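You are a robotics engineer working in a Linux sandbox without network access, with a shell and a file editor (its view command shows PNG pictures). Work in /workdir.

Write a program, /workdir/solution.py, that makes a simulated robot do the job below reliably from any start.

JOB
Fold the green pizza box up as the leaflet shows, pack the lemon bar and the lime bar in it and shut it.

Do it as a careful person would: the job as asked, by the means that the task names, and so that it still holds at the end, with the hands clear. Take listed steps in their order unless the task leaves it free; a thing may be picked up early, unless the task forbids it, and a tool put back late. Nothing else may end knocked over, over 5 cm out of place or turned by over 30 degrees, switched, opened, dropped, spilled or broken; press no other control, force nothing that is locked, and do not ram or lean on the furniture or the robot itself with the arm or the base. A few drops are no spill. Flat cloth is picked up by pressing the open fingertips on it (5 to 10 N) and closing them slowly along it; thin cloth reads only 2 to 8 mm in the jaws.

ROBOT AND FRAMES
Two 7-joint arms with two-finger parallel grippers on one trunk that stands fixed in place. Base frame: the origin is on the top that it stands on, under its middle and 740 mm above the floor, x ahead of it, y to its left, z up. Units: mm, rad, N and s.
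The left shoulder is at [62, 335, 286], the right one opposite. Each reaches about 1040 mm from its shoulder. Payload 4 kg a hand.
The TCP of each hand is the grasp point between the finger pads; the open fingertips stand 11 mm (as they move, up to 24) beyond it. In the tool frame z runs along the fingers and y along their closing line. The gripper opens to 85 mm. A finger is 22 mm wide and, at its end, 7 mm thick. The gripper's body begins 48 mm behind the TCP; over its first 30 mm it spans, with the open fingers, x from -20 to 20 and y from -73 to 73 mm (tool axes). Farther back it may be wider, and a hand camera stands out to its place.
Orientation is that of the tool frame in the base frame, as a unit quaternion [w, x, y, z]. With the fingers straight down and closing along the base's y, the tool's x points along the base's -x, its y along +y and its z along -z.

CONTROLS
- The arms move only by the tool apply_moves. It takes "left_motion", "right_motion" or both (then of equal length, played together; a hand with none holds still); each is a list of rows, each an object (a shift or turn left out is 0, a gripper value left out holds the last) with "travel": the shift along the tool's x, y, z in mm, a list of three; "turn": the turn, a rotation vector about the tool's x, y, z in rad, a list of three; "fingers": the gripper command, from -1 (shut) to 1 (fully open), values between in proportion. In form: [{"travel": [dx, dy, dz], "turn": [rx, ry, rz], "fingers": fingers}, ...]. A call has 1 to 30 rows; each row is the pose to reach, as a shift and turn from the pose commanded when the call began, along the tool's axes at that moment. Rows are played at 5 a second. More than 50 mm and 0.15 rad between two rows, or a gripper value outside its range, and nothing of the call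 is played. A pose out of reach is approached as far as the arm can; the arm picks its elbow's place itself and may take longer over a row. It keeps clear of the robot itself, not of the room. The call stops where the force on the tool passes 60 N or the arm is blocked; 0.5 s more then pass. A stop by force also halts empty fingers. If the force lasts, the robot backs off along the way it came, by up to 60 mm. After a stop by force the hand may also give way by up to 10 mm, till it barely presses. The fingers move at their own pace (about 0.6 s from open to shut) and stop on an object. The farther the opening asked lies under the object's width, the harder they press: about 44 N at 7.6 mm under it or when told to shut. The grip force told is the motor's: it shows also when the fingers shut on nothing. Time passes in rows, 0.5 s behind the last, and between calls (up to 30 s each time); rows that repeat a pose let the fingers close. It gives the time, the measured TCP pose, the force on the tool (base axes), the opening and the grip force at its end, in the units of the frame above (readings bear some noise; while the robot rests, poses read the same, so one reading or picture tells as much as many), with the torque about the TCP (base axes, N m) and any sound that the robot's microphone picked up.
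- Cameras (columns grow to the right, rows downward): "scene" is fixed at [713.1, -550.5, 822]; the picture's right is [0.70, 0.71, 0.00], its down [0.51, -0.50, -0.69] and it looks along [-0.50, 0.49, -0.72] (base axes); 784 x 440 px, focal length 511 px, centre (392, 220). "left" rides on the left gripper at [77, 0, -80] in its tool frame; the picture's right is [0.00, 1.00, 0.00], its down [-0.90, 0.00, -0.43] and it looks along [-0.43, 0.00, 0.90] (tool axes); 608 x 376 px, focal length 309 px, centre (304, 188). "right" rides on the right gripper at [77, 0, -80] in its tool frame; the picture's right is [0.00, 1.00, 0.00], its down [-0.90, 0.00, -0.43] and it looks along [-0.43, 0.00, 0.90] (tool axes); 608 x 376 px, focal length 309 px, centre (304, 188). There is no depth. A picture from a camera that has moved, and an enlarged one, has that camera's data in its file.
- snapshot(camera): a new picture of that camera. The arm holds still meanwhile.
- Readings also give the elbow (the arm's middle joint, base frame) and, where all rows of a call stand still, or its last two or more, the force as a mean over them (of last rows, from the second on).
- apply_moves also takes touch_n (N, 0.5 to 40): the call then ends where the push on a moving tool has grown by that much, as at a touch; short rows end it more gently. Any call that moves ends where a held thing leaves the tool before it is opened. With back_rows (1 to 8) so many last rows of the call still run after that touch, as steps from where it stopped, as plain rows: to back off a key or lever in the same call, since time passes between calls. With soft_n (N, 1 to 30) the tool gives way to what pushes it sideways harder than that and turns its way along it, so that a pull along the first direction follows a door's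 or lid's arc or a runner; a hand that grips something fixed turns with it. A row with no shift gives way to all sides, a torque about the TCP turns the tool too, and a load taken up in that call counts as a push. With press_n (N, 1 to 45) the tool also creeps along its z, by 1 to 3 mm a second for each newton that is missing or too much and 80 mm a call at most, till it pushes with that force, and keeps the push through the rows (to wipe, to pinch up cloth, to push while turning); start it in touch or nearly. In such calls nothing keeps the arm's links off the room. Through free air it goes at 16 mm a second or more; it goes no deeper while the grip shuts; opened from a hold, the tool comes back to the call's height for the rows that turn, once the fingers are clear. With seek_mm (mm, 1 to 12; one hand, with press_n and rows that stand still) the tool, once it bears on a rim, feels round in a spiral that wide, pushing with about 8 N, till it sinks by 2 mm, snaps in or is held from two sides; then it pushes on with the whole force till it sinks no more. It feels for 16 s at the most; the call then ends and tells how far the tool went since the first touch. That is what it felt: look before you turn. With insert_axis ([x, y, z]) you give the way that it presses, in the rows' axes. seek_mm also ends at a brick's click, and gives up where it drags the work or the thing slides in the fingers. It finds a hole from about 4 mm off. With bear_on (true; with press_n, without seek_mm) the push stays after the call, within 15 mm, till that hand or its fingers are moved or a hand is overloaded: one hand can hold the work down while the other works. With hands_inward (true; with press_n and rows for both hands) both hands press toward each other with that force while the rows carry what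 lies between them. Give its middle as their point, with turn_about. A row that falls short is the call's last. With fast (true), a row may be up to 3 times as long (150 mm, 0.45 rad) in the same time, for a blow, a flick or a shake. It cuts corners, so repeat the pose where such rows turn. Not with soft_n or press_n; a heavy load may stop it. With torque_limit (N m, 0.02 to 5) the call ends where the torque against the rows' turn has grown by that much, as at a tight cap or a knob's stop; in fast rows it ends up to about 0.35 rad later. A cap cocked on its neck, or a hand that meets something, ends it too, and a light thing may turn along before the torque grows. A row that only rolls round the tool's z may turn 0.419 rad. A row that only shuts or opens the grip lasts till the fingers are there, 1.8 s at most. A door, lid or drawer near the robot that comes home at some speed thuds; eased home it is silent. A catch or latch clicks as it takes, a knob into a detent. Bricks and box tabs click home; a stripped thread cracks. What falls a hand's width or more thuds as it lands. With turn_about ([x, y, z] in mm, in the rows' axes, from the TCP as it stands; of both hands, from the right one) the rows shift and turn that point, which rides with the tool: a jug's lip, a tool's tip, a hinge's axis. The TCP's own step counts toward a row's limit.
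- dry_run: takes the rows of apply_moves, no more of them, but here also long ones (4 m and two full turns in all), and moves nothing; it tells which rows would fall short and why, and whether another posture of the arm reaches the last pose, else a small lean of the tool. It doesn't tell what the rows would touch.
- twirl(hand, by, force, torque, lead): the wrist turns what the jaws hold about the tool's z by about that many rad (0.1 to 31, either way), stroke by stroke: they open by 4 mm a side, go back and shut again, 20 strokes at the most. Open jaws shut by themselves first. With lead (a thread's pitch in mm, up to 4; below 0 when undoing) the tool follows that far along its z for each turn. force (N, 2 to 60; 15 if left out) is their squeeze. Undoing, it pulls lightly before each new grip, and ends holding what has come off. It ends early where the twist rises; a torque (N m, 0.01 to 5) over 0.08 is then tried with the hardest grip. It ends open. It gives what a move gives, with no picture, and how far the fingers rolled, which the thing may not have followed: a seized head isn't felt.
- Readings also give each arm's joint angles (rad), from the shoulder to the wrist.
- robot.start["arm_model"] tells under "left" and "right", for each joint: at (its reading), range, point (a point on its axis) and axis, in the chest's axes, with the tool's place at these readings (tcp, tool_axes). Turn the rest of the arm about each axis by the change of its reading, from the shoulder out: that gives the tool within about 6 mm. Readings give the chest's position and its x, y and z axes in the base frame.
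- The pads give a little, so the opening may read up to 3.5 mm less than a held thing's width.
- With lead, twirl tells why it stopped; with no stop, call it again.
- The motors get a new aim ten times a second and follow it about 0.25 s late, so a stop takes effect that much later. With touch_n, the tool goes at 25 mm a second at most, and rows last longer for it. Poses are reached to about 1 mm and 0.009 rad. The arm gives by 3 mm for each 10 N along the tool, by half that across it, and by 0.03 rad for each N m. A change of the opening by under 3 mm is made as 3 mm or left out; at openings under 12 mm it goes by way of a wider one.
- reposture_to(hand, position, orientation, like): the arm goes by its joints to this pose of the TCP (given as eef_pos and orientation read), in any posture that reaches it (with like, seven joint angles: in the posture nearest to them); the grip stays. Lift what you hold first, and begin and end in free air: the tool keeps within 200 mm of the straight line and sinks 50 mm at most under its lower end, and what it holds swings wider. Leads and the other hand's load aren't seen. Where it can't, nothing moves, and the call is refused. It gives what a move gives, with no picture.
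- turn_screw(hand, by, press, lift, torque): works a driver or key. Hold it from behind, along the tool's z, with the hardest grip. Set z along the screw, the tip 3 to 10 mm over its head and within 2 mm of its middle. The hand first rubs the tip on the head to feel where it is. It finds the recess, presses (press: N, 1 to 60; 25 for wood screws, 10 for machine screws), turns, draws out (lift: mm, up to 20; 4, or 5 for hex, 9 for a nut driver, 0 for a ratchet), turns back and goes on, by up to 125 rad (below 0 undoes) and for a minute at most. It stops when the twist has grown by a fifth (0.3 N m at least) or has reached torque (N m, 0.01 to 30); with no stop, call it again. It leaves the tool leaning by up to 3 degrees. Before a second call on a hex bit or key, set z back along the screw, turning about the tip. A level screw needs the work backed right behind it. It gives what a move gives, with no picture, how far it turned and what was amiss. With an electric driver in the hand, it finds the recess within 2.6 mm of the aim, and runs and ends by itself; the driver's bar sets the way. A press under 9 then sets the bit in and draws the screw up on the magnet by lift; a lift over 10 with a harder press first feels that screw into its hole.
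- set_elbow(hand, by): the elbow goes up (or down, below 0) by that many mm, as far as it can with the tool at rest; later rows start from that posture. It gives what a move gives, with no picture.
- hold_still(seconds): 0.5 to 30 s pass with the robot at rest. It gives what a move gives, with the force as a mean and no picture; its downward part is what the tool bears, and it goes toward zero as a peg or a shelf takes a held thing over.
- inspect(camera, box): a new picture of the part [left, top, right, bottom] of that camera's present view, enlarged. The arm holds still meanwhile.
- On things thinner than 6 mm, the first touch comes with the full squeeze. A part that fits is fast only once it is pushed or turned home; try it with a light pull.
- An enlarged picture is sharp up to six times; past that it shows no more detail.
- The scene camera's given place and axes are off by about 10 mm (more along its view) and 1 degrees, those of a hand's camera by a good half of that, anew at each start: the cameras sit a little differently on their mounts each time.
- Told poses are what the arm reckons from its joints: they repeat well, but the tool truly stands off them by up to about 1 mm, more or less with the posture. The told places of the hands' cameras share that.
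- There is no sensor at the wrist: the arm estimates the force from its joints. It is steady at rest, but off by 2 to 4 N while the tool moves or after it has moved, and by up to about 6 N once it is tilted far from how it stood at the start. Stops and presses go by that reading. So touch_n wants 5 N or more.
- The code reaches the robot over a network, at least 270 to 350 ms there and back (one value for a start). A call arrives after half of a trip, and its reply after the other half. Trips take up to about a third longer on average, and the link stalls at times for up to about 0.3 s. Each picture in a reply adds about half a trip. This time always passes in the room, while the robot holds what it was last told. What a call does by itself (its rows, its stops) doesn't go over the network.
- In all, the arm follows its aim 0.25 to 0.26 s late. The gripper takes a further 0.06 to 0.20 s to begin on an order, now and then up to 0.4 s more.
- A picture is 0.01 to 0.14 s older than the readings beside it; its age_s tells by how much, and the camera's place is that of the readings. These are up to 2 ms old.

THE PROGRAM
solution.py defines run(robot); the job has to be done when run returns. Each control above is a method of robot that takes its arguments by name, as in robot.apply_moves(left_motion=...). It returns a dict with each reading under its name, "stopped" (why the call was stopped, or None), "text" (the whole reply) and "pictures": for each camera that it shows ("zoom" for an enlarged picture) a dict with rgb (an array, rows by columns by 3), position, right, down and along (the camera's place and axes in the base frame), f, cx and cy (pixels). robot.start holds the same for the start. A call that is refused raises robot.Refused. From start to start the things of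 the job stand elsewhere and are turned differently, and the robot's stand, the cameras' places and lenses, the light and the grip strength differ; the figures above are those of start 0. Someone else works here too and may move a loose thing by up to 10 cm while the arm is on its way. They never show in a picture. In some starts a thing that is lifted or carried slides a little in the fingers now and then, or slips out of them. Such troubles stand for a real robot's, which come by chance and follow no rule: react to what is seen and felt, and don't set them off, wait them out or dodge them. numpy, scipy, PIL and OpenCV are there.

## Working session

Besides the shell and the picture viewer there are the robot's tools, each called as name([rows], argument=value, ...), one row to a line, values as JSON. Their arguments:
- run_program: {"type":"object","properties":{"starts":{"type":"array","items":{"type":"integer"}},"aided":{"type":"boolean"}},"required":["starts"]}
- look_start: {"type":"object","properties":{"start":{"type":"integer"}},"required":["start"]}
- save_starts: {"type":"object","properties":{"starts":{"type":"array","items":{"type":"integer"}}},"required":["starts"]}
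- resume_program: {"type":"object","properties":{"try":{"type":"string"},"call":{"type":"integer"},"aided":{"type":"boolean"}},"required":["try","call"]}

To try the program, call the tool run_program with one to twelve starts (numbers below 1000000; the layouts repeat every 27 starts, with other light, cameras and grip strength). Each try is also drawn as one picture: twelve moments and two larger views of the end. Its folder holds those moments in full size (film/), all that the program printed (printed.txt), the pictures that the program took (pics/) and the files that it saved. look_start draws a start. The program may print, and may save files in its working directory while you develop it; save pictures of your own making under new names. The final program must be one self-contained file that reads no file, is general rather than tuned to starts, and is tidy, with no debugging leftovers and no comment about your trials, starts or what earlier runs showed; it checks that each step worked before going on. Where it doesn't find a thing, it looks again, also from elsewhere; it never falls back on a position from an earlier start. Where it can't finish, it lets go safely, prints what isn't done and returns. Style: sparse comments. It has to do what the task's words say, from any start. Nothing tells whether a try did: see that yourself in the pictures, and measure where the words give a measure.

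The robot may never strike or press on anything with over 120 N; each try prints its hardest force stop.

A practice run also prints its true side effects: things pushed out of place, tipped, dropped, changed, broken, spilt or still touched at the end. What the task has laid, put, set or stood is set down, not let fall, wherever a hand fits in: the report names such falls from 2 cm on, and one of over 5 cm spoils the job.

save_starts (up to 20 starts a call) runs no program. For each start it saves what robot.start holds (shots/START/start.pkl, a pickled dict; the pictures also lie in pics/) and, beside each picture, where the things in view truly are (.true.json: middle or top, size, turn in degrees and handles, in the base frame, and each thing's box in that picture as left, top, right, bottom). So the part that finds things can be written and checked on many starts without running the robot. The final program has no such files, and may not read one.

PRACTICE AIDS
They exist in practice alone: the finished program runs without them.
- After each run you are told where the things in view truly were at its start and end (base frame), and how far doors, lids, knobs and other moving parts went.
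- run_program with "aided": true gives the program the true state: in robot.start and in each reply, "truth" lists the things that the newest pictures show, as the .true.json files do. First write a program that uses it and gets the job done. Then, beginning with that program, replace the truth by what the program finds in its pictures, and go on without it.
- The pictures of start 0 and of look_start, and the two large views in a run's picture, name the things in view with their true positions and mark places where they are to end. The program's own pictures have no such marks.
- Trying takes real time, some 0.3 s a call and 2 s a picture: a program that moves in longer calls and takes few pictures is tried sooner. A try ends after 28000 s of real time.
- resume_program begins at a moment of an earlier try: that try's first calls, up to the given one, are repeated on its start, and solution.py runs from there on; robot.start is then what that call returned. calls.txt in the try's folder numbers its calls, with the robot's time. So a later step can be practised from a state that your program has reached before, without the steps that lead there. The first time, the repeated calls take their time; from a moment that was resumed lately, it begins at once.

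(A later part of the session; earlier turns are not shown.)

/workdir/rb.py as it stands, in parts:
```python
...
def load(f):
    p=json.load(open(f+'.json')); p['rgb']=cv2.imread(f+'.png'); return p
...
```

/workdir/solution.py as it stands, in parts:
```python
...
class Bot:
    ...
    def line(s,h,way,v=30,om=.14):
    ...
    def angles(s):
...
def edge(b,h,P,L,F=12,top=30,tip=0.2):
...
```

```bash
cd /workdir; ls -ld --time-style=full-iso runs/06*; ls -l --time-style=full-iso runs/060*/ | head
```

```text
drwxr-xr-x 4 agent agent 4096 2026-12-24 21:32:38.878687629 +0000 runs/060_start13
drwxr-xr-x 4 agent agent 4096 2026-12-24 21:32:19.450686809 +0000 runs/060_start22
drwxr-xr-x 4 agent agent 4096 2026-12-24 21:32:17.386686722 +0000 runs/060_start24
drwxr-xr-x 4 agent agent 4096 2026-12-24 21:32:17.258686717 +0000 runs/060_start26
runs/060_start13/:
total 1236
-rw-r--r-- 1 agent agent     492 1970-01-01 00:00:00.000000000 +0000 calls.txt
drwxr-xr-x 2 agent agent    4096 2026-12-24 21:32:38.870687628 +0000 film
-rw-r--r-- 1 agent agent 1231550 1970-01-01 00:00:00.000000000 +0000 film.png
drwxr-xr-x 2 agent agent    4096 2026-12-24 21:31:58.079016037 +0000 pics
-rw-r--r-- 1 agent agent    1740 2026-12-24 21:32:33.844599029 +0000 printed.txt
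-rw-r--r-- 1 agent agent   12664 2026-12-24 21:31:56.546685843 +0000 solution.py

runs/060_start22/:
```

```bash
cd /workdir
cat e18.py e22.py e23.py | head -90; cat runs/030_start26/printed.txt | head -70; python3 -c "
import pickle;s=pickle.load(open('shots/5/start.pkl','rb'));print(s.keys());print(s['arm_model']['left']);print({k:v for k,v in s['pictures']['left'].items() if k!='rgb'})"
```

```text
def run(robot):
    b=Bot(robot); b.snap('scene'); b.angles(); b.box=b.tbox
    cfg=(('right','left',-1,b.T(180),b.T(0,(12,0))),('left','right',1,b.T(0),b.T(180,(-10,0))))
    for h,o,sx,R,H in cfg[::-1]:
        b.go(**{h:[b.at(sx*100,0,70,R)]})
        press(b,o,-45*sx,0,H,15)
        for sy in (-1,1):
            Rr={(1,1):b.T(0,(0,-15)),(1,-1):b.T(70)}.get((sx,sy),b.T(180,(-12,0)))
            way=ear_path(b,sx,sy,Rr)
            pre=[ear_path(b,sx,sy,Rr,a0=a)[0] for a in (-55,-35)]
            b.go('sweep',v=12,**{h:[up(pre[0],45)]+pre+way}); wait(b,3)
            b.go('out',v=15,**{h:way[:6:-1]+[up(way[6],45)]})
        P=lambda u,z:b.at(sx*(76.5+u),0,z,R,0,(-11,0))
        b.go('repush',v=15,**{h:[P(20,63),P(20,35),P(0.5,35),P(0.5,35),P(20,35),P(20,70)]})
        free(b,o)
    H=b.T(90,(-10,0)); F=b.T(90)
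    P=lambda u,z:b.at(0,-81.5-u,z,F,0,(11,0))
    b.go('to',left=[b.at(0,-130,80,b.T(45)),P(112,70),P(112,20)])
    press(b,'right',0,62,H,38)
    way=edge(b,'left',lambda u,z:P(u+58.3,z),48.2)
    b.go('set',v=8,left=way[:3]+[P(92,22),P(84,36),P(112,30),P(112,1)])
    b.go('curl',v=8,left=[P(104,1),P(99,14),P(91,32),P(78,50),P(62,63),P(45,66),P(30,54),P(15,42)]); wait(b,2)
    b.go('back',v=20,left=[P(40,60),P(90,55),P(90,1)]); f0=b.force('left')
    n=unit(P(1,0)[0]-P(0,0)[0]); u=56
    for _ in range(3):
        b.go('crease',v=8,left=[P(u,1)]); f=(b.force('left')-f0)@n
        if f>6: break
        u-=4
    b.go('raise',v=8,left=[P(u*np.cos(a),u*np.sin(a)*.8+1) for a in rad([10,20,30,42,55])]+[P(15,33),P(4,33)]); wait(b,4)
    S=lambda u,z,lam,w:straddle(b,u,z,lam,w,-16)
    b.go('turn',left=[P(30,33),P(70,45),S(85,80,0,50),S(80,43,36,50)])
    b.zoom(b.W(0,-60,30))
    G=lambda v,*way:insist(b,'roll',v,'left',list(way),'right')
    G(10,S(30,41,42,46),S(6,40,42,45))
    G(6,S(5,40,30,39))
    G(6,S(4,40,20,35))
    G(4,S(4,39,10,32))
    G(4,S(4,33,0,26))
    b.zoom(b.W(0,-60,30))
    G(4,S(3,26,0,20))
    G(4,S(3,22,0,15))
    G(4,S(2,20,0,9),(None,),(None,))
    b.zoom(b.W(0,-60,30))
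    G(4,S(0,17,0,4),(None,),(None,))
    G(10,S(12,17,0,32),(None,),(None,))
    G(10,S(12,80,0,32))
    b.zoom(b.W(0,-60,30))
def run(robot):
    b=Bot(robot); b.snap('scene'); b.angles(); b.box=b.tbox
    bear(b,'right',35)
    F=b.T(90)
    P=lambda u,z:b.at(0,-81.5-u,z,F,0,(11,0))
    b.go('rise',v=8,left=[P(4,33),P(4,57)])
    b.go('in',v=4,left=[P(-3,57)])
    b.go('in',v=4,left=[P(-9,57)])
    b.go('in',v=4,left=[P(-15,56)])
    b.go('press',v=4,left=[P(-17,50)])
    b.go('press',v=4,left=[P(-17,45)]); wait(b,4)
    b.go('up',v=4,left=[P(-17,58)])
    b.go('up',v=8,left=[P(-17,80)]); wait(b,2)
    b.zoom(b.W(0,-60,30))
def run(robot):
    b=Bot(robot); b.snap('scene'); b.angles(); b.box=b.tbox
    bear(b,'right',35)
    F=b.T(90)
    P=lambda u,z:b.at(0,-81.5-u,z,F,0,(11,0))
    b.go('curl',v=8,left=[P(112,1),P(104,1),P(99,14),P(91,30),P(80,34),P(64,34)])
    b.go('down',v=20,left=[P(70,34),P(70,1)]); f0=b.force('left')
    n=unit(P(1,0)[0]-P(0,0)[0]); u=55
    for _ in range(3):
        b.go('crease',v=8,left=[P(u,1)]); f=(b.force('left')-f0)@n
        if f>6: break
        u-=4
    b.go('raise',v=8,left=[P(u*np.cos(a),u*np.sin(a)*.8+1) for a in rad([10,20,30,42,55])]+[P(15,33),P(4,33)]); wait(b,2)
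    b.box=b.tbox
    S=lambda u,z,lam,w:straddle(b,u,z,lam,w,-16)
    b.go('turn',left=[P(30,33),P(70,45),S(85,80,0,50),S(80,43,36,50)])
    G=lambda v,*way:insist(b,'roll',v,'left',list(way),'right')
    G(10,S(30,41,42,46),S(6,40,42,42))
    G(6,S(5,40,30,35))
    G(6,S(4,40,20,33))
    G(4,S(4,38,10,31))
    G(4,S(4,33,0,26))
    G(4,S(3,26,0,20))
    G(4,S(3,22,0,15))
    G(4,S(2,20,0,9),(None,),(None,))
    G(4,S(1,15,0,6),(None,),(None,))
    G(10,S(12,17,0,32),(None,),(None,))
    G(10,S(12,80,0,32))
      T: pizza box=[212, -130, 2]y179 lemon bar=[242, 140, 10]y-119 lime bar=[19, 144, 10]y160 RS=82 LS=92 RFE=92 RBE=94 LFE=82 LBE=86 WT=1
      T: L=-0
[190] bear |L F(0 -1 -1) |R e(0 0 0) w0 F(-4 -2 25)
[193] repush |L e(-1 0 0) w0 F(1 -2 -1) |R F(-4 -2 25)
      T: RS=90
[204] bear |L F(2 -1 0) |R e(0 0 0) w0 F(2 -3 38)
      T: pizza box=[212, -130, 1]y179
      T: WT=0 FW=-0
      T: FW=0
[210] edge1 |L e(0 6 1) w0 F(4 10 3) |R F(2 -2 38)
      T: FW=-0
[212] lift |L e(-1 0 0) w0 F(0 -2 0) |R F(2 -3 38)
      T: LS=91
[216] set |L e(-1 0 0) w0 F(2 -2 0) |R F(2 -4 38)
      T: pizza box=[212, -131, 1]y179 IW=10 WT=-0 FW=0
[221] curl |L e(0 0 0) w0 F(1 0 1) |R F(2 -4 38)
      T: IW=123 WT=14 FW=13 LS=90
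[224] wait2 |L F(0 0 1) |R F(2 -4 38)
      T: WT=13
[226] back |L e(-1 1 0) w0 F(1 0 -1) |R F(2 -3 38)
      T: pizza box=[212, -130, 1]y179 IW=68 WT=3 FW=5
[228] crease |L e(-1 3 0) w0 F(0 3 0) |R F(2 -3 38)
      T: IW=84 WT=5 FW=6
[229] crease |L e(-1 6 -1) w0 F(0 9 1) |R F(2 -3 38)
      T: IW=86 FW=5
[232] raise |L e(0 0 0) w0 F(1 0 1) |R F(2 -4 38)
      T: pizza box=[212, -131, 1]y179 WT=4 FW=87 IW=68 LFE=89 LS=86
[237] wait4 |L F(1 0 0) |R F(2 -3 38)
      T: pizza box=[212, -130, 1]y179
[242] turn |L e(-1 0 1) w50 F(1 -1 -1) |R F(2 -3 38)
      T: FW=48 LFE=84
[246] roll |L e(-1 1 0) w44 F(1 2 0) |R F(2 -3 38)
      T: IW=76 FW=84 LFE=89
[247] roll |L e(-1 1 1) w39 F(0 1 0) |R F(2 -3 38)
      T: WT=6 IW=89 FW=85
[248] roll |L e(0 0 1) w35 F(1 1 1) |R F(2 -3 38)
      T: WT=7 IW=98 FW=88
[249] roll |L e(-1 0 1) w32 F(0 -1 2) |R F(2 -2 38)
      T: WT=9 IW=109 FW=87
[251] roll |L e(0 -1 2) w26 F(-2 -4 1) |R F(2 -2 38) STOP row 3 (left hand): the held thing left the tool; the commanded p
      T: WT=11 IW=128 FW=89 LFE=90 LS=87
[252] roll |L e(0 0 1) w26 F(-2 -4 2) |R F(2 -3 38)
      T: IW=129 FW=90
      T: IW=130
[254] roll |L e(0 -1 2) w21 F(-3 -6 4) |R F(2 -2 39)
      T: WT=20 IW=131 FW=91 RFE=91 LS=88
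[255] roll |L e(1 -2 4) w16 F(-2 -4 8) |R F(2 -2 38)
      T: WT=34 IW=128 RFE=90
[256] roll |L e(0 -2 3) w13 F(-1 -6 6) |R F(2 -2 38)
      T: WT=45 IW=126
      T: WT=47 IW=125
[259] roll |L e(1 -1 4) w9 F(-2 -2 11) |R F(2 -2 38)
      T: WT=58 IW=121
[260] roll |L e(0 1 -1) w32 F(0 -3 -1) |R F(2 -2 38)
      T: IW=117 WT=44 FW=89
[262] roll |L e(0 1 0) w32 F(0 -1 -1) |R F(1 -2 38)
      T: IW=76 WT=27 FW=52 LFE=86
dict_keys(['stopped', 'text', 'time', 'left_eef_pos', 'left_orientation', 'left_contact_force', 'left_wrist_torque', 'left_gripper_width', 'left_gripper_force', 'left_joint angles', 'left_elbow', 'right_eef_pos', 'right_orientation', 'right_contact_force', 'right_wrist_torque', 'right_gripper_width', 'right_gripper_force', 'right_joint angles', 'right_elbow', 'chest position', 'chest axes', 'pictures', 'arm_model'])
{'at': [-0.09146, 0.31608, -0.63286, 1.71339, 0.20001, 1.17792, 2.54696], 'range': [[-3.05433, 3.05433], [-2.19911, 2.19911], [-3.05433, 3.05433], [0.03491, 2.53073], [-3.05433, 3.05433], [-2.04204, 2.04204], [-3.05433, 3.05433]], 'point': [[60.0, 330.0, -128.3], [59.5, 335.4, 0.0], [124.0, 347.7, 200.0], [186.1, 348.2, 401.1], [342.4, 234.9, 322.4], [423.3, 179.9, 281.8], [423.2, 179.7, 114.4]], 'axis': [[0.0, 0.0, -1.0], [-0.0914, 0.9958, 0.0], [0.3095, 0.0284, 0.9505], [0.4861, 0.8544, -0.1838], [0.765, -0.5176, -0.3832], [0.5603, 0.8283, -0.0002], [-0.0004, 0.0, -1.0]], 'slides': [False, False, False, False, False, False, False], 'tcp': [423.1, 179.7, -27.7], 'tool_axes': [[-1.0, 0.0002, 0.0004], [0.0002, 1.0, 0.0], [-0.0004, 0.0, -1.0]]}
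{'position': array([347.3, 179.6, 338.8]), 'right': array([5.e-04, 1.e+00, 8.e-04]), 'down': array([ 9.032e-01, -9.000e-04,  4.293e-01]), 'along': array([ 4.293e-01,  5.000e-04, -9.032e-01]), 'f': 308.7, 'cx': 304.0, 'cy': 188.0, 'age_s': 0.036}
```

```bash
cd /workdir && grep -rhoE "(stopped|STOP) .{60,}" runs/*/printed.txt | sed -E 's/[0-9]+/N/g' | sort | uniq -c | sort -rn | cut -c1-420 | head -14; grep -h -B2 -A22 "^time" runs/043_start26/printed.txt | cut -c1-200 | head -30; grep -rh "reach" runs/*/printed.txt | sed -E 's/.*(left|right) hand out of reach//; s/[0-9.]+/N/g' | sort | uniq -c | cut -c1-250; cat e20.py | head -30
```

```text
      9 STOP row N (left hand): the held thing left the tool; the commanded p
      4 STOP stopped in row N (left hand): the held thing left the tool; the commanded pose is now the measured one stops so far: N, the hardest at N N
      4 STOP stopped in row N (left hand): the held thing left the tool; the commanded pose is now the measured one
      4 STOP stopped in row N (left hand): the force on the tool passed its limit at N N (the readings are from after the stop); the commanded stops so far: N, the hardest at N N
      3 STOP stopped in row N (left hand): the force on the tool passed its limit at N N (the readings are from after the stop); the commande stops so far: N, the hardest at N N
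      2 STOP row N (right hand): the force on the tool passed its limit at N
      1 stopped in row N (right hand): the force on the tool changed by as much as was asked; the commanded pose now lies on the row's line, as far along as the tool got
      1 STOP stopped in row N (right hand): the force on the tool passed its limit at N N (the readings are from after the stop); the commande stops so far: N, the hardest at N N
      1 STOP stopped in row N (right hand): the force on the tool changed by as much as was asked; the commanded pose now lies on the row's line, as far along as the tool got right joints allow a turn about the tool's z of: [N.N, -N.N] stopped in row N (right hand): the force on the tool changed by as much as was asked; the commanded pose now lies on the row's line, as far along as the tool got
      1 STOP row N (right hand): the held thing left the tool; the commanded 
      1 STOP row N (left hand): the force on the tool passed its limit at N 
      T: pizza box=[214, -127, 2]y178 BW=-0 L=0
[313] up |L e(0 0 0) w32 F(2 -2 -1) |R F(-1 0 -1)
time: 313.4
left_eef_pos: [181.7, -47.3, 104.0]
left_orientation: [0.0, 0.016, 1.0, -0.001]
left_contact_force: [1.7, -2.0, -1.1]
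left_wrist_torque: [0.26, 0.32, -0.16]
left_gripper_width: 32.5
left_gripper_force: 0.1
left_joint angles: [1.363, 0.489, 0.148, 1.974, -0.11, 0.686, 2.026]
left_elbow: [106.1, 136.8, 656.8]
right_eef_pos: [290.5, -128.7, 116.7]
right_orientation: [-0.002, 0.99, -0.018, -0.138]
right_contact_force: [-0.9, 0.0, -0.6]
right_wrist_torque: [0.06, 0.01, 0.07]
right_gripper_width: 0.0
right_gripper_force: 22.5
right_joint angles: [0.468, 0.454, -0.122, 2.042, -0.136, 0.88, -0.52]
right_elbow: [227.0, -252.0, 663.8]
left joints allow a turn about the tool's z of: [2.269, -3.665]
chest position: [-0.1, -0.0, 285.7]
chest axes: [[1.0, 0.0, 0.0], [0.0, 1.0, 0.0], [0.0, 0.0, 1.0]]
     19 , approached as far as the arm can: row N (row N: joint N at its end (N is at the shoulder); short by N mm and N rad)
      1 , approached as far as the arm can: row N (row N: joint N at its end (N is at the shoulder); short by N mm and N rad) stops so far: N, the hardest at N N
      1 , approached as far as the arm can: row N (row N: joint N, N at its end (N is at the shoulder); short by N mm and N rad)
      3 , approached as far as the arm can: row N (row N: the arm would meet the other arm; short by N mm and N rad)
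      6 , approached as far as the arm can: row N (row N: the arm would meet the robot's body; short by N mm and N rad)
      2 -N every row is in reach
      2 -N left hand would fall short: row N (row N: the arm would meet the other arm; short by N mm and N rad; no clear posture reaches the last pose from here; it does with the tool turned by [-N, N, N] rad about the base axes)
      1 N every row is in reach
      1 {'stopped': None, 'text': 'left hand would fall short: row N (row N: the arm would meet the other arm; short by N mm and N rad; no clear posture reaches the last pose from here; it does with the tool turned by [-N, N, N] rad about the base ax
def run(robot):
    b=Bot(robot); b.snap('scene'); b.angles(); b.box=b.tbox
    bear(b,'right',30)
    S=lambda u,z,lam,w:straddle(b,u,z,lam,w,-16)
    G=lambda v,*way:insist(b,'roll',v,'left',list(way),'right')
    G(10,S(30,41,42,46),S(6,40,42,45),S(5,40,30,39),S(4,40,20,35),S(4,39,10,32))
    G(4,S(4,33,0,26))
    G(4,S(3,26,0,20))
    G(4,S(3,20,0,15))
    G(4,S(2,16,0,9),(None,),(None,))
    G(4,S(2,12,0,9))
    G(4,S(2,8,0,9))
    G(4,S(2,4,0,9))
    G(10,S(12,17,0,32),(None,),(None,))
    G(10,S(12,80,0,32))
```

```bash
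mkdir -p /workdir/src && cd /workdir/src && cat > a_geom.py <<'EOF'
"""Folds the green pizza box, packs the lemon bar and the lime bar in it and shuts it."""
import itertools
import re
from typing import NamedTuple

import cv2
import numpy as np
from scipy import ndimage, optimize
from scipy.spatial import cKDTree
from scipy.spatial.transform import Rotation

HANDS = ("left", "right")
SIDE = {"left": 1, "right": -1}
OTHER = {"left": "right", "right": "left"}
UP = np.array([0.0, 0.0, 1.0])


class Trouble(Exception):
    pass


# ---------------------------------------------------------------- geometry (mm, degrees)

def sin(a):
    return np.sin(np.radians(a))


def cos(a):
    return np.cos(np.radians(a))


def angle_of(x, y):
    return np.degrees(np.arctan2(y, x))


def wrap(a, period=360):
    return (a + period / 2) % period - period / 2


def norm(v):
    return np.linalg.norm(v, axis=-1)


def turn(v):
    return Rotation.from_rotvec(np.radians(np.asarray(v, float))).as_matrix()


def turn_of(R):
    return np.degrees(Rotation.from_matrix(R).as_rotvec())


def yaw(a):
    return turn(np.multiply.outer(a, UP))


def tool(heading, lean=(0, 0)):
    """Fingers down, camera toward the heading, wrist leaning toward the vector lean."""
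    return turn([-lean[1], lean[0], 0]) @ yaw(heading) @ np.diag([1.0, -1.0, -1.0])


def stance(R):
    """Heading and lean of tool orientations."""
    back = -R[..., 2]
    x = R[..., 0] - (back + UP) * (R[..., 2, 0] / (1 + back[..., 2]))[..., None]
    flat = norm(back[..., :2]) + 1e-9
    return angle_of(x[..., 0], x[..., 1]), back[..., :2] * (angle_of(back[..., 2], flat) / flat)[..., None]


class Pose(NamedTuple):
    p: np.ndarray
    R: np.ndarray
    w: float = 0.0

    def raised(self, dz):
        return self._replace(p=self.p + dz * UP)

    def opened(self, w):
        return self._replace(w=w)

    def placed(self, spot):
        """From the frame of a thing at spot (x, y, yaw) into the base frame."""
        return Pose(place(self.p, spot), yaw(spot[2]) @ self.R, self.w)

    def mirrored(self, sx):
        M = np.diag([sx, 1, 1])
        return Pose(M @ self.p, M @ self.R @ np.diag([1, sx, 1]), self.w)


def place(points, spot):
    return np.asarray(points, float) @ yaw(spot[2]).T + [spot[0], spot[1], 0]


def place_all(points, spots):
    return np.einsum("sij,...j->s...i", yaw(spots[:, 2]), points) + (spots * [1, 1, 0]).reshape(-1, *[1] * (points.ndim - 1), 3)


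def unplace(points, spot):
    return (np.asarray(points, float) - [spot[0], spot[1], 0]) @ yaw(spot[2])


def between(poses, step, twist=8.0):
    """Rows that lead in straight lines from the first pose through the others."""
    rows = []
    for a, b in zip(poses, poses[1:]):
        d = turn_of(a.R.T @ b.R)
        n = max(1, int(np.ceil(max(norm(b.p - a.p) / step, norm(d) / twist) - 1e-6)))
        rows += [Pose(a.p + (b.p - a.p) * k / n, a.R @ turn(d * k / n), b.w) for k in range(1, n + 1)]
    return rows


# ---------------------------------------------------------------- the robot's shape

UPPER_ARM, FOREARM, WRIST = 420.8, 314.4, 309.5
LENS = np.array([77.0, 0.0, -80.0])
LENS_TILT = 25.6


def shoulder(hand):
    return np.array([62.0, 335.0 * SIDE[hand], 286.0])


def tip_reach(w):
    return np.sqrt(57.5 ** 2 - (w / 2 - 5.5) ** 2) - 33


def tip_at(x, y, z, R, edge=0.0, w=0.0):
    """Pose with the fingertip (or its edge along the tool's x) over x, y and its lowest corner at height z."""
    t = tip_reach(w)
    corners = np.array([[a, b, t] for a in (-11, 11) for b in (-w / 2 - 6.5, w / 2 + 6.5)]) @ R.T
    p = np.array([x, y, 0.0]) - R @ [edge, 0, t]
    p[2] = z - corners[:, 2].min()
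    return Pose(p, R, w)


def lens_at(point, heading):
    """Pose with the hand camera at point, looking straight down."""
    R = tool(heading) @ turn([0, LENS_TILT, 0])
    return Pose(np.asarray(point, float) - R @ LENS, R)


def hand_balls(w):
    """Balls (x, y, z, radius) that fill the hand, in the tool frame; the first four are the pads."""
    t, half = tip_reach(w), w / 2
    paired = [(0, half + 1, t - 11, 11), (0, half + 4, t - 27, 12), (0, half + 9, t - 49, 19),
              (0, 27 + 0.6 * half, -43, 19), (0, 44 + 0.24 * half, -63, 19), (-33, 14, -105, 24), (54, 28, -161, 21)]
    single = [(0, 0, -58, 20), (78, 0, -91, 20), (52, 0, -105, 14), (54, 0, -161, 21), (0, 0, -104, 42)]
    single += [(0, 0, z, 45) for z in range(-135, -311, -35)]
    return np.array([(x, s * y, z, r) for x, y, z, r in paired for s in (-1, 1)] + single, float)


def balls_of(poses):
    """Centres (pose, ball, xyz) and radii of the hand's balls."""
    return np.array([hand_balls(q.w)[:, :3] @ q.R.T + q.p for q in poses]), hand_balls(0)[:, 3]


def arm_shape(hand, p, R):
    """Elbow and wrist with the elbow up, the roll of the last joint, and the slack to the arm's limits."""
    wrist = p - WRIST * R[..., 2]
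    d = wrist - shoulder(hand)
    far, out, bearing = norm(d), norm(d[..., :2]), angle_of(d[..., 0], d[..., 1])
    bend = np.clip((UPPER_ARM ** 2 + far ** 2 - FOREARM ** 2) / (2 * UPPER_ARM * far), -1, 1)
    rise = angle_of(out, d[..., 2]) + np.degrees(np.arccos(bend))
    elbow = shoulder(hand) + UPPER_ARM * np.stack([cos(rise) * cos(bearing), cos(rise) * sin(bearing), sin(rise)], -1)
    nod = np.degrees(np.arccos(np.clip(((wrist - elbow) * R[..., 2]).sum(-1) / FOREARM, -1, 1)))
    roll = wrap(stance(R)[0] - bearing)
    slack = np.minimum.reduce([far - 245, 725 - far, out - 90, 2 * (112 - nod), 168 - abs(roll), 2 * (168 - abs(bearing))])
    return elbow, wrist, roll, slack


def arm_balls(hand, elbow, wrist):
    top = shoulder(hand)
    centres = [top + (elbow - top) * k for k in (0.4, 0.7, 1.0)] + [elbow + (wrist - elbow) * k for k in (0.25, 0.5, 0.75, 1.0)]
    return np.stack(centres, -2), np.array([62.0] * 3 + [58.0] * 4)


def joints_for(hand, pose):
    elbow, wrist, roll, _ = arm_shape(hand, pose.p, pose.R)
    d = wrist - shoulder(hand)
    bearing = angle_of(d[0], d[1])
    out = np.array([cos(bearing), sin(bearing), 0])
    slopes = [angle_of(v[2], v @ out) % 360 for v in (elbow - shoulder(hand), wrist - elbow, pose.R[:, 2])]
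    slopes[0] = wrap(slopes[0])
    return np.radians([-SIDE[hand] * bearing, slopes[0], 0, slopes[1] - slopes[0], 0, slopes[2] - slopes[1], -SIDE[hand] * roll])


def ball_gap(a, ra, b, rb):
    return (norm(a[..., :, None, :] - b[..., None, :, :]) - ra[:, None] - rb).min((-1, -2))


def trunk_gap(P):
    """Distance from points to the mast and the arms' columns."""
    x, y, z = P[..., 0], abs(P[..., 1]), P[..., 2]
    foot = np.hypot(np.maximum(np.hypot(x + 5, y) - 48, 0), np.maximum(z - 120, 0))
    bracket = norm(np.maximum(np.stack([abs(x + 30) - 100, y - 25, abs(z - 83) - 13], -1), 0))
    k = np.clip((-0.29 * (x + 5) + 0.957 * (z - 95)), 0, 900)
    pole = norm(np.stack([x + 5 + 0.29 * k, y, z - 95 - 0.957 * k], -1)) - 30
    column = np.hypot(np.hypot(x - 60, y - 330), np.maximum(z - 286, 0)) - np.interp(z, [200, 250], [47, 58])
    return np.minimum.reduce([foot, bracket, pole, column])


# ---------------------------------------------------------------- the box
# Box frame: origin under the middle of the floor, y toward the lid. Outlines are those of the flat blank.

CARD = 3.0
SIDE_X, END_Y, WALL, LID_X, LID_LENGTH, FLAP = 76.5, 81.5, 51.0, 72.0, 152.5, 43.0
FLAP_Y = END_Y + WALL + LID_LENGTH
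BAR = np.array([109.0, 49.0, 19.0])


def both_halves(half):
    return [(-x, y) for x, y in half[::-1]] + half


def panel_table():
    """name: (parent, outline); the hinge is the outline's closing edge."""
    table = {
        "floor": (None, [(-76.5, -81.5), (76.5, -81.5), (76.5, 81.5), (-76.5, 81.5)]),
        "front": ("floor", both_halves([(77, -132.5), (77, -81.5)])),
        "rim": ("front", both_halves([(73, -139.8), (73, -132.5)])),
        "inner": ("rim", both_halves([(25, -188), (27, -191.6), (56, -191.6), (58, -188), (71, -188), (73, -139.8)])),
        "back": ("floor", both_halves([(76.5, 132.5), (76.5, 81.5)])),
        "lid": ("back", both_halves([(72, 285), (72, 132.5)])),
        "flap": ("lid", both_halves([(56, 328), (67.5, 285)])),
    }
    for sx in (-1, 1):
        table["side", sx] = ("floor", [(sx * x, y) for x, y in [(76.5, -78), (127.5, -78), (127.5, 78), (76.5, 78)]])
        wing = [(72, 139), (90, 147), (104, 161), (112, 175), (115, 187), (115, 263), (72, 279)]
        table["wing", sx] = ("lid", [(sx * x, y) for x, y in wing])
        for sy in (-1, 1):
            ear = [(79.5, 78), (79.5, 135.5), (116, 135.5), (126, 116), (126, 78)]
            table["ear", sx, sy] = (("side", sx), [(sx * x, sy * y) for x, y in ear])
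    return {name: (parent, np.array([(x, y, CARD / 2) for x, y in outline])) for name, (parent, outline) in table.items()}


PANELS = panel_table()


def folded(angles):
    """name: (R, t) that takes the flat panel to its place in the box frame."""
    moves = {"floor": (np.eye(3), np.zeros(3))}
    for name, (parent, outline) in PANELS.items():
        if parent:
            axis = (outline[-1] - outline[0]) / norm(outline[-1] - outline[0])
            axis *= np.sign(np.cross(axis, outline.mean(0) - outline[0])[2])
            R = turn(axis * angles.get(name, 0))
            Rp, tp = moves[parent]
            moves[name] = (Rp @ R, Rp @ (outline[0] - R @ outline[0]) + tp)
    return moves


def inside(outline, P):
    a, b = outline[:, :2], np.roll(outline[:, :2], -1, 0)
    x, y = P[..., 0, None], P[..., 1, None]
    spans = (a[:, 1] > y) != (b[:, 1] > y)
    return (spans & (x < a[:, 0] + (y - a[:, 1]) * (b[:, 0] - a[:, 0]) / (b[:, 1] - a[:, 1] + 1e-9))).sum(-1) % 2 == 1


def along_edge(a, b, step, ends=0.0):
    n = max(1, int(round(norm(b - a) / step)))
    return a + (b - a) * (np.arange(n)[:, None] + ends) / n


def box_points(angles, step=12.0, names=None, filled=True):
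    points = []
    for name, (R, t) in folded(angles).items():
        if names is None or name in names:
            outline = PANELS[name][1]
            flat = [along_edge(a, b, step) for a, b in zip(outline, np.roll(outline, -1, 0))]
            if filled:
                lo, hi = outline.min(0), outline.max(0)
                grid = np.mgrid[lo[0] + step / 2:hi[0]:step, lo[1] + step / 2:hi[1]:step, CARD / 2:CARD:CARD].reshape(3, -1).T
                flat.append(grid[inside(outline, grid)])
            points.append(np.vstack(flat) @ R.T + t)
    return np.vstack(points)
EOF
cat > c_arms.py <<'EOF'


# ---------------------------------------------------------------- moving the arms

class Arms:
    def __init__(self, robot, room):
        self.robot, self.room, self.last = robot, room, robot.start
        self.aim = {h: self.pose(h) for h in HANDS}
        self.heard = ""

    def pose(self, hand):
        w, x, y, z = self.last[hand + "_orientation"]
        return Pose(np.array(self.last[hand + "_eef_pos"], float), Rotation.from_quat([x, y, z, w]).as_matrix(), min(85, self.width(hand)))

    def width(self, hand):
        return self.last[hand + "_gripper_width"]

    def force(self, hand):
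        return np.array(self.last[hand + "_contact_force"], float)

    def settle(self, hands):
        for h in hands:
            self.aim[h] = self.pose(h).opened(self.aim[h].w)

    def take(self, reply):
        self.last = reply
        self.heard += " ".join(line for line in reply["text"].split("\n") if line.startswith("heard"))

    def play(self, rows, carrying=False, **options):
        """Plays rows of poses; gives why it stopped early, or None."""
        n = max(map(len, rows.values()))
        rows = {h: r + r[-1:] * (n - len(r)) for h, r in rows.items()}
        for _ in range(n // 30 + 12):
            motion = {}
            for h, r in rows.items():
                p, R, _ = self.aim[h]
                motion[h + "_motion"] = [{"travel": ((q.p - p) @ R).tolist(), "turn": np.radians(turn_of(R.T @ q.R)).tolist(),
                                          "fingers": float(np.clip(q.w / 42.5 - 1, -1, 1))} for q in r[:30]]
            self.take(self.robot.apply_moves(**motion, **options))
            why = self.last["stopped"]
            row = re.search(r"row (\d+)", why or "")
            done = int(row.group(1)) if row else min(30, len(rows[h]))
            for h, r in rows.items():
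                self.aim[h] = r[done - 1]
            if "out of reach" in self.last["text"]:
                self.settle(rows)
                raise Trouble("a pose was out of reach")
            if why:
                self.settle(HANDS)
                if "held thing" not in why or carrying:
                    return why
                lead = {h: between([self.aim[h], r[done - 1]], 30) for h, r in rows.items()}
                n = max(map(len, lead.values()))
                rows = {h: lead[h] + lead[h][-1:] * (n - len(lead[h])) + r[done:] for h, r in rows.items()}
                continue
            rows = {h: r[30:] for h, r in rows.items()}
            if not rows[h]:
                return None
        return "stopped too often"

    def move(self, hand, way, step=30, **options):
        """Straight lines through the poses, at step mm a row."""
        return self.play({hand: between([self.aim[hand], *way], step)}, **options)

    def must(self, hand, way, step=30):
        why = self.move(hand, way, step)
        if why:
            raise Trouble(why)

    def grip(self, hand, w):
        self.play({hand: [self.aim[hand].opened(w)] * 3})

    def wait(self, seconds):
        self.take(self.robot.hold_still(seconds=seconds))

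    def reposture(self, hand, pose):
        x, y, z, w = Rotation.from_matrix(pose.R).as_quat().tolist()
        self.take(self.robot.reposture_to(hand=hand, position=pose.p.tolist(), orientation=[w, x, y, z],
                                          like=joints_for(hand, pose).tolist()))
        self.aim[hand] = pose.opened(self.aim[hand].w)
        if self.last["stopped"]:
            self.settle(HANDS)
            raise Trouble(self.last["stopped"])

    def sweep(self, hand, a, b, bulge=0.0):
        """Rows round the shoulder that keep the last joint within its range."""
        def polar(q):
            _, wrist, roll, _ = arm_shape(hand, q.p, q.R)
            d = wrist - shoulder(hand)
            return np.r_[angle_of(d[0], d[1]), norm(d[:2]), q.p[2], roll, stance(q.R)[1]]

        def pose_at(k):
            bearing, out, z, roll, *lean = start + (end - start) * k
            out += bulge * sin(180 * k)
            R = tool(bearing + roll, lean)
            p = shoulder(hand) + out * np.array([cos(bearing), sin(bearing), 0]) + WRIST * R[:, 2]
            return Pose(np.r_[p[:2], z], R, b.w)

        start, end = polar(a), polar(b)
        coarse = [pose_at(k) for k in np.linspace(0, 1, 5)]
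        n = 4 * max(max(norm(v.p - u.p) / 42, norm(turn_of(u.R.T @ v.R)) / 7.6) for u, v in zip(coarse, coarse[1:]))
        n = max(1, int(np.ceil(n)))
        return [pose_at(k / n) for k in range(1, n + 1)]
EOF
cat > ../t_survey.py <<'EOF'

import pickle
def run(robot):
    A=Arms(robot,None); out=[]
    box=None
    for t in robot.start['truth']:
        if t['name']=='green pizza box': box=t
    def shot(tag,hands=HANDS):
        for h in hands:
            r=robot.snapshot(camera=h)
            out.append(dict(tag=tag,hand=h,pic=r['pictures'][h],last={k:v for k,v in A.last.items() if k not in('pictures','truth')},truth=r.get('truth')))
        E=[np.linalg.norm(arm_shape(h,A.aim[h].p,A.aim[h].R)[0]-A.last[h+'_elbow']) for h in HANDS]
        log.append(f"{tag} t{A.last['time']:.0f} elbow err {np.round(E)} q {A.last['left_joint angles']} model {np.round(joints_for('left',A.aim['left']),2)} err {[np.round(A.pose(h).p-A.aim[h].p,1).tolist() for h in HANDS]}")
    log=[]
    V=[((150,180,520),180),((400,150,520),-90),((330,200,460),0),((250,430,480),90)]
    P=lambda h,k:lens_at(np.array(V[k][0])*[1,SIDE[h],1],V[k][1]*SIDE[h])
    try:
        A.play({h:between([A.aim[h],A.aim[h].raised(420-A.aim[h].p[2]).opened(0)],45) for h in HANDS})
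        for h in sorted(HANDS,key=lambda h:-SIDE[h]*A.aim[h].p[1]): A.reposture(h,P(h,0))
        shot('v0')
        for k in (1,2,3):
            A.play({h:A.sweep(h,A.aim[h],P(h,k)) for h in HANDS}); shot(f'v{k}')
        c=box['centre']; s=(c[0],c[1],box['yaw']); m=place([0,60,0],s); m[0]=max(m[0],150)
        for h in HANDS:
            home=P(h,3)
            for hd,z in ((0,410),(-90*SIDE[h],410),(170*-SIDE[h],430)):
                q=lens_at([m[0]+(60 if hd==0 else 0),m[1],z],hd)
                if arm_shape(h,q.p,q.R)[3]<5 or ball_gap(balls_of([q])[0][0],hand_balls(0)[:,3],balls_of([A.aim[OTHER[h]]])[0][0],hand_balls(0)[:,3])<30: log.append(f'skip {h} {hd}'); continue
                try:
                    A.play({h:A.sweep(h,A.aim[h],q)}); shot(f'c{hd}',[h])
                except Trouble: log.append(A.last['text'][-300:])
            A.play({h:A.sweep(h,A.aim[h],home)})
    finally:
        pickle.dump(out,open('survey.pkl','wb')); open('log.txt','w').write('\n'.join(log)+'\n'+A.last['text'])
EOF
cd .. && cat src/a_geom.py src/c_arms.py t_survey.py > solution.py && python3 - <<'EOF'
exec(open('solution.py').read())
R=tool(50,(10,-20)); print(stance(R))
for h in HANDS:
  for C,hd in [((150,180,520),180),((400,150,520),-90),((330,200,460),0),((250,430,480),90)]:
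    q=lens_at(np.array(C)*[1,SIDE[h],1],hd*SIDE[h]); print(np.round(q.p),[np.round(x) for x in arm_shape(h,q.p,q.R)],np.round(joints_for(h,q),2))
print(np.round(joints_for('left',Pose(np.array([230,144,190.]),tool(65))),2))
print(box_points({}).shape, box_points({('side',1):90,('ear',1,1):90},names=[('ear',1,1)]).mean(0))
EOF
```

```text
(np.float64(50.0), array([ 10.        , -19.99999999]))
[185. 180. 415.] [array([ 50., 342., 707.]), array([319., 180., 694.]), np.float64(-149.0), np.float64(5.0)] [ 0.54 -0.03  0.    1.65  0.    1.92  2.6 ]
[400. 185. 415.] [array([ 86., 334., 706.]), array([400., 319., 694.]), np.float64(-87.0), np.float64(50.0)] [0.05 0.06 0.   1.55 0.   1.51 1.52]
[295. 200. 355.] [array([-23., 450., 682.]), array([161., 200., 634.]), np.float64(54.0), np.float64(78.0)] [ 0.94 -0.35  0.    2.07  0.    1.14 -0.94]
[250. 395. 375.] [array([-41., 375., 692.]), array([250., 261., 654.]), np.float64(111.0), np.float64(39.0)] [ 0.37 -0.26  0.    1.96  0.    1.62 -1.94]
[ 185. -180.  415.] [array([  50., -342.,  707.]), array([ 319., -180.,  694.]), np.float64(149.0), np.float64(5.0)] [ 0.54 -0.03  0.    1.65  0.    1.92  2.6 ]
[ 400. -185.  415.] [array([  86., -334.,  706.]), array([ 400., -319.,  694.]), np.float64(87.0), np.float64(50.0)] [0.05 0.06 0.   1.55 0.   1.51 1.52]
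[ 295. -200.  355.] [array([ -23., -450.,  682.]), array([ 161., -200.,  634.]), np.float64(-54.0), np.float64(78.0)] [ 0.94 -0.35  0.    2.07  0.    1.14 -0.94]
[ 250. -395.  375.] [array([ -41., -375.,  692.]), array([ 250., -261.,  654.]), np.float64(-111.0), np.float64(39.0)] [ 0.37 -0.26  0.    1.96  0.    1.62 -1.94]
[ 0.85  0.04  0.    2.25  0.    0.85 -1.98]
(1252, 3) [48.3125     78.         26.95138889]
```

```bash
cd /workdir && sed -i 's/((150,180,520),180)/((140,180,500),180)/' t_survey.py && cat src/a_geom.py src/c_arms.py t_survey.py > solution.py
```

```text
(no output)
```

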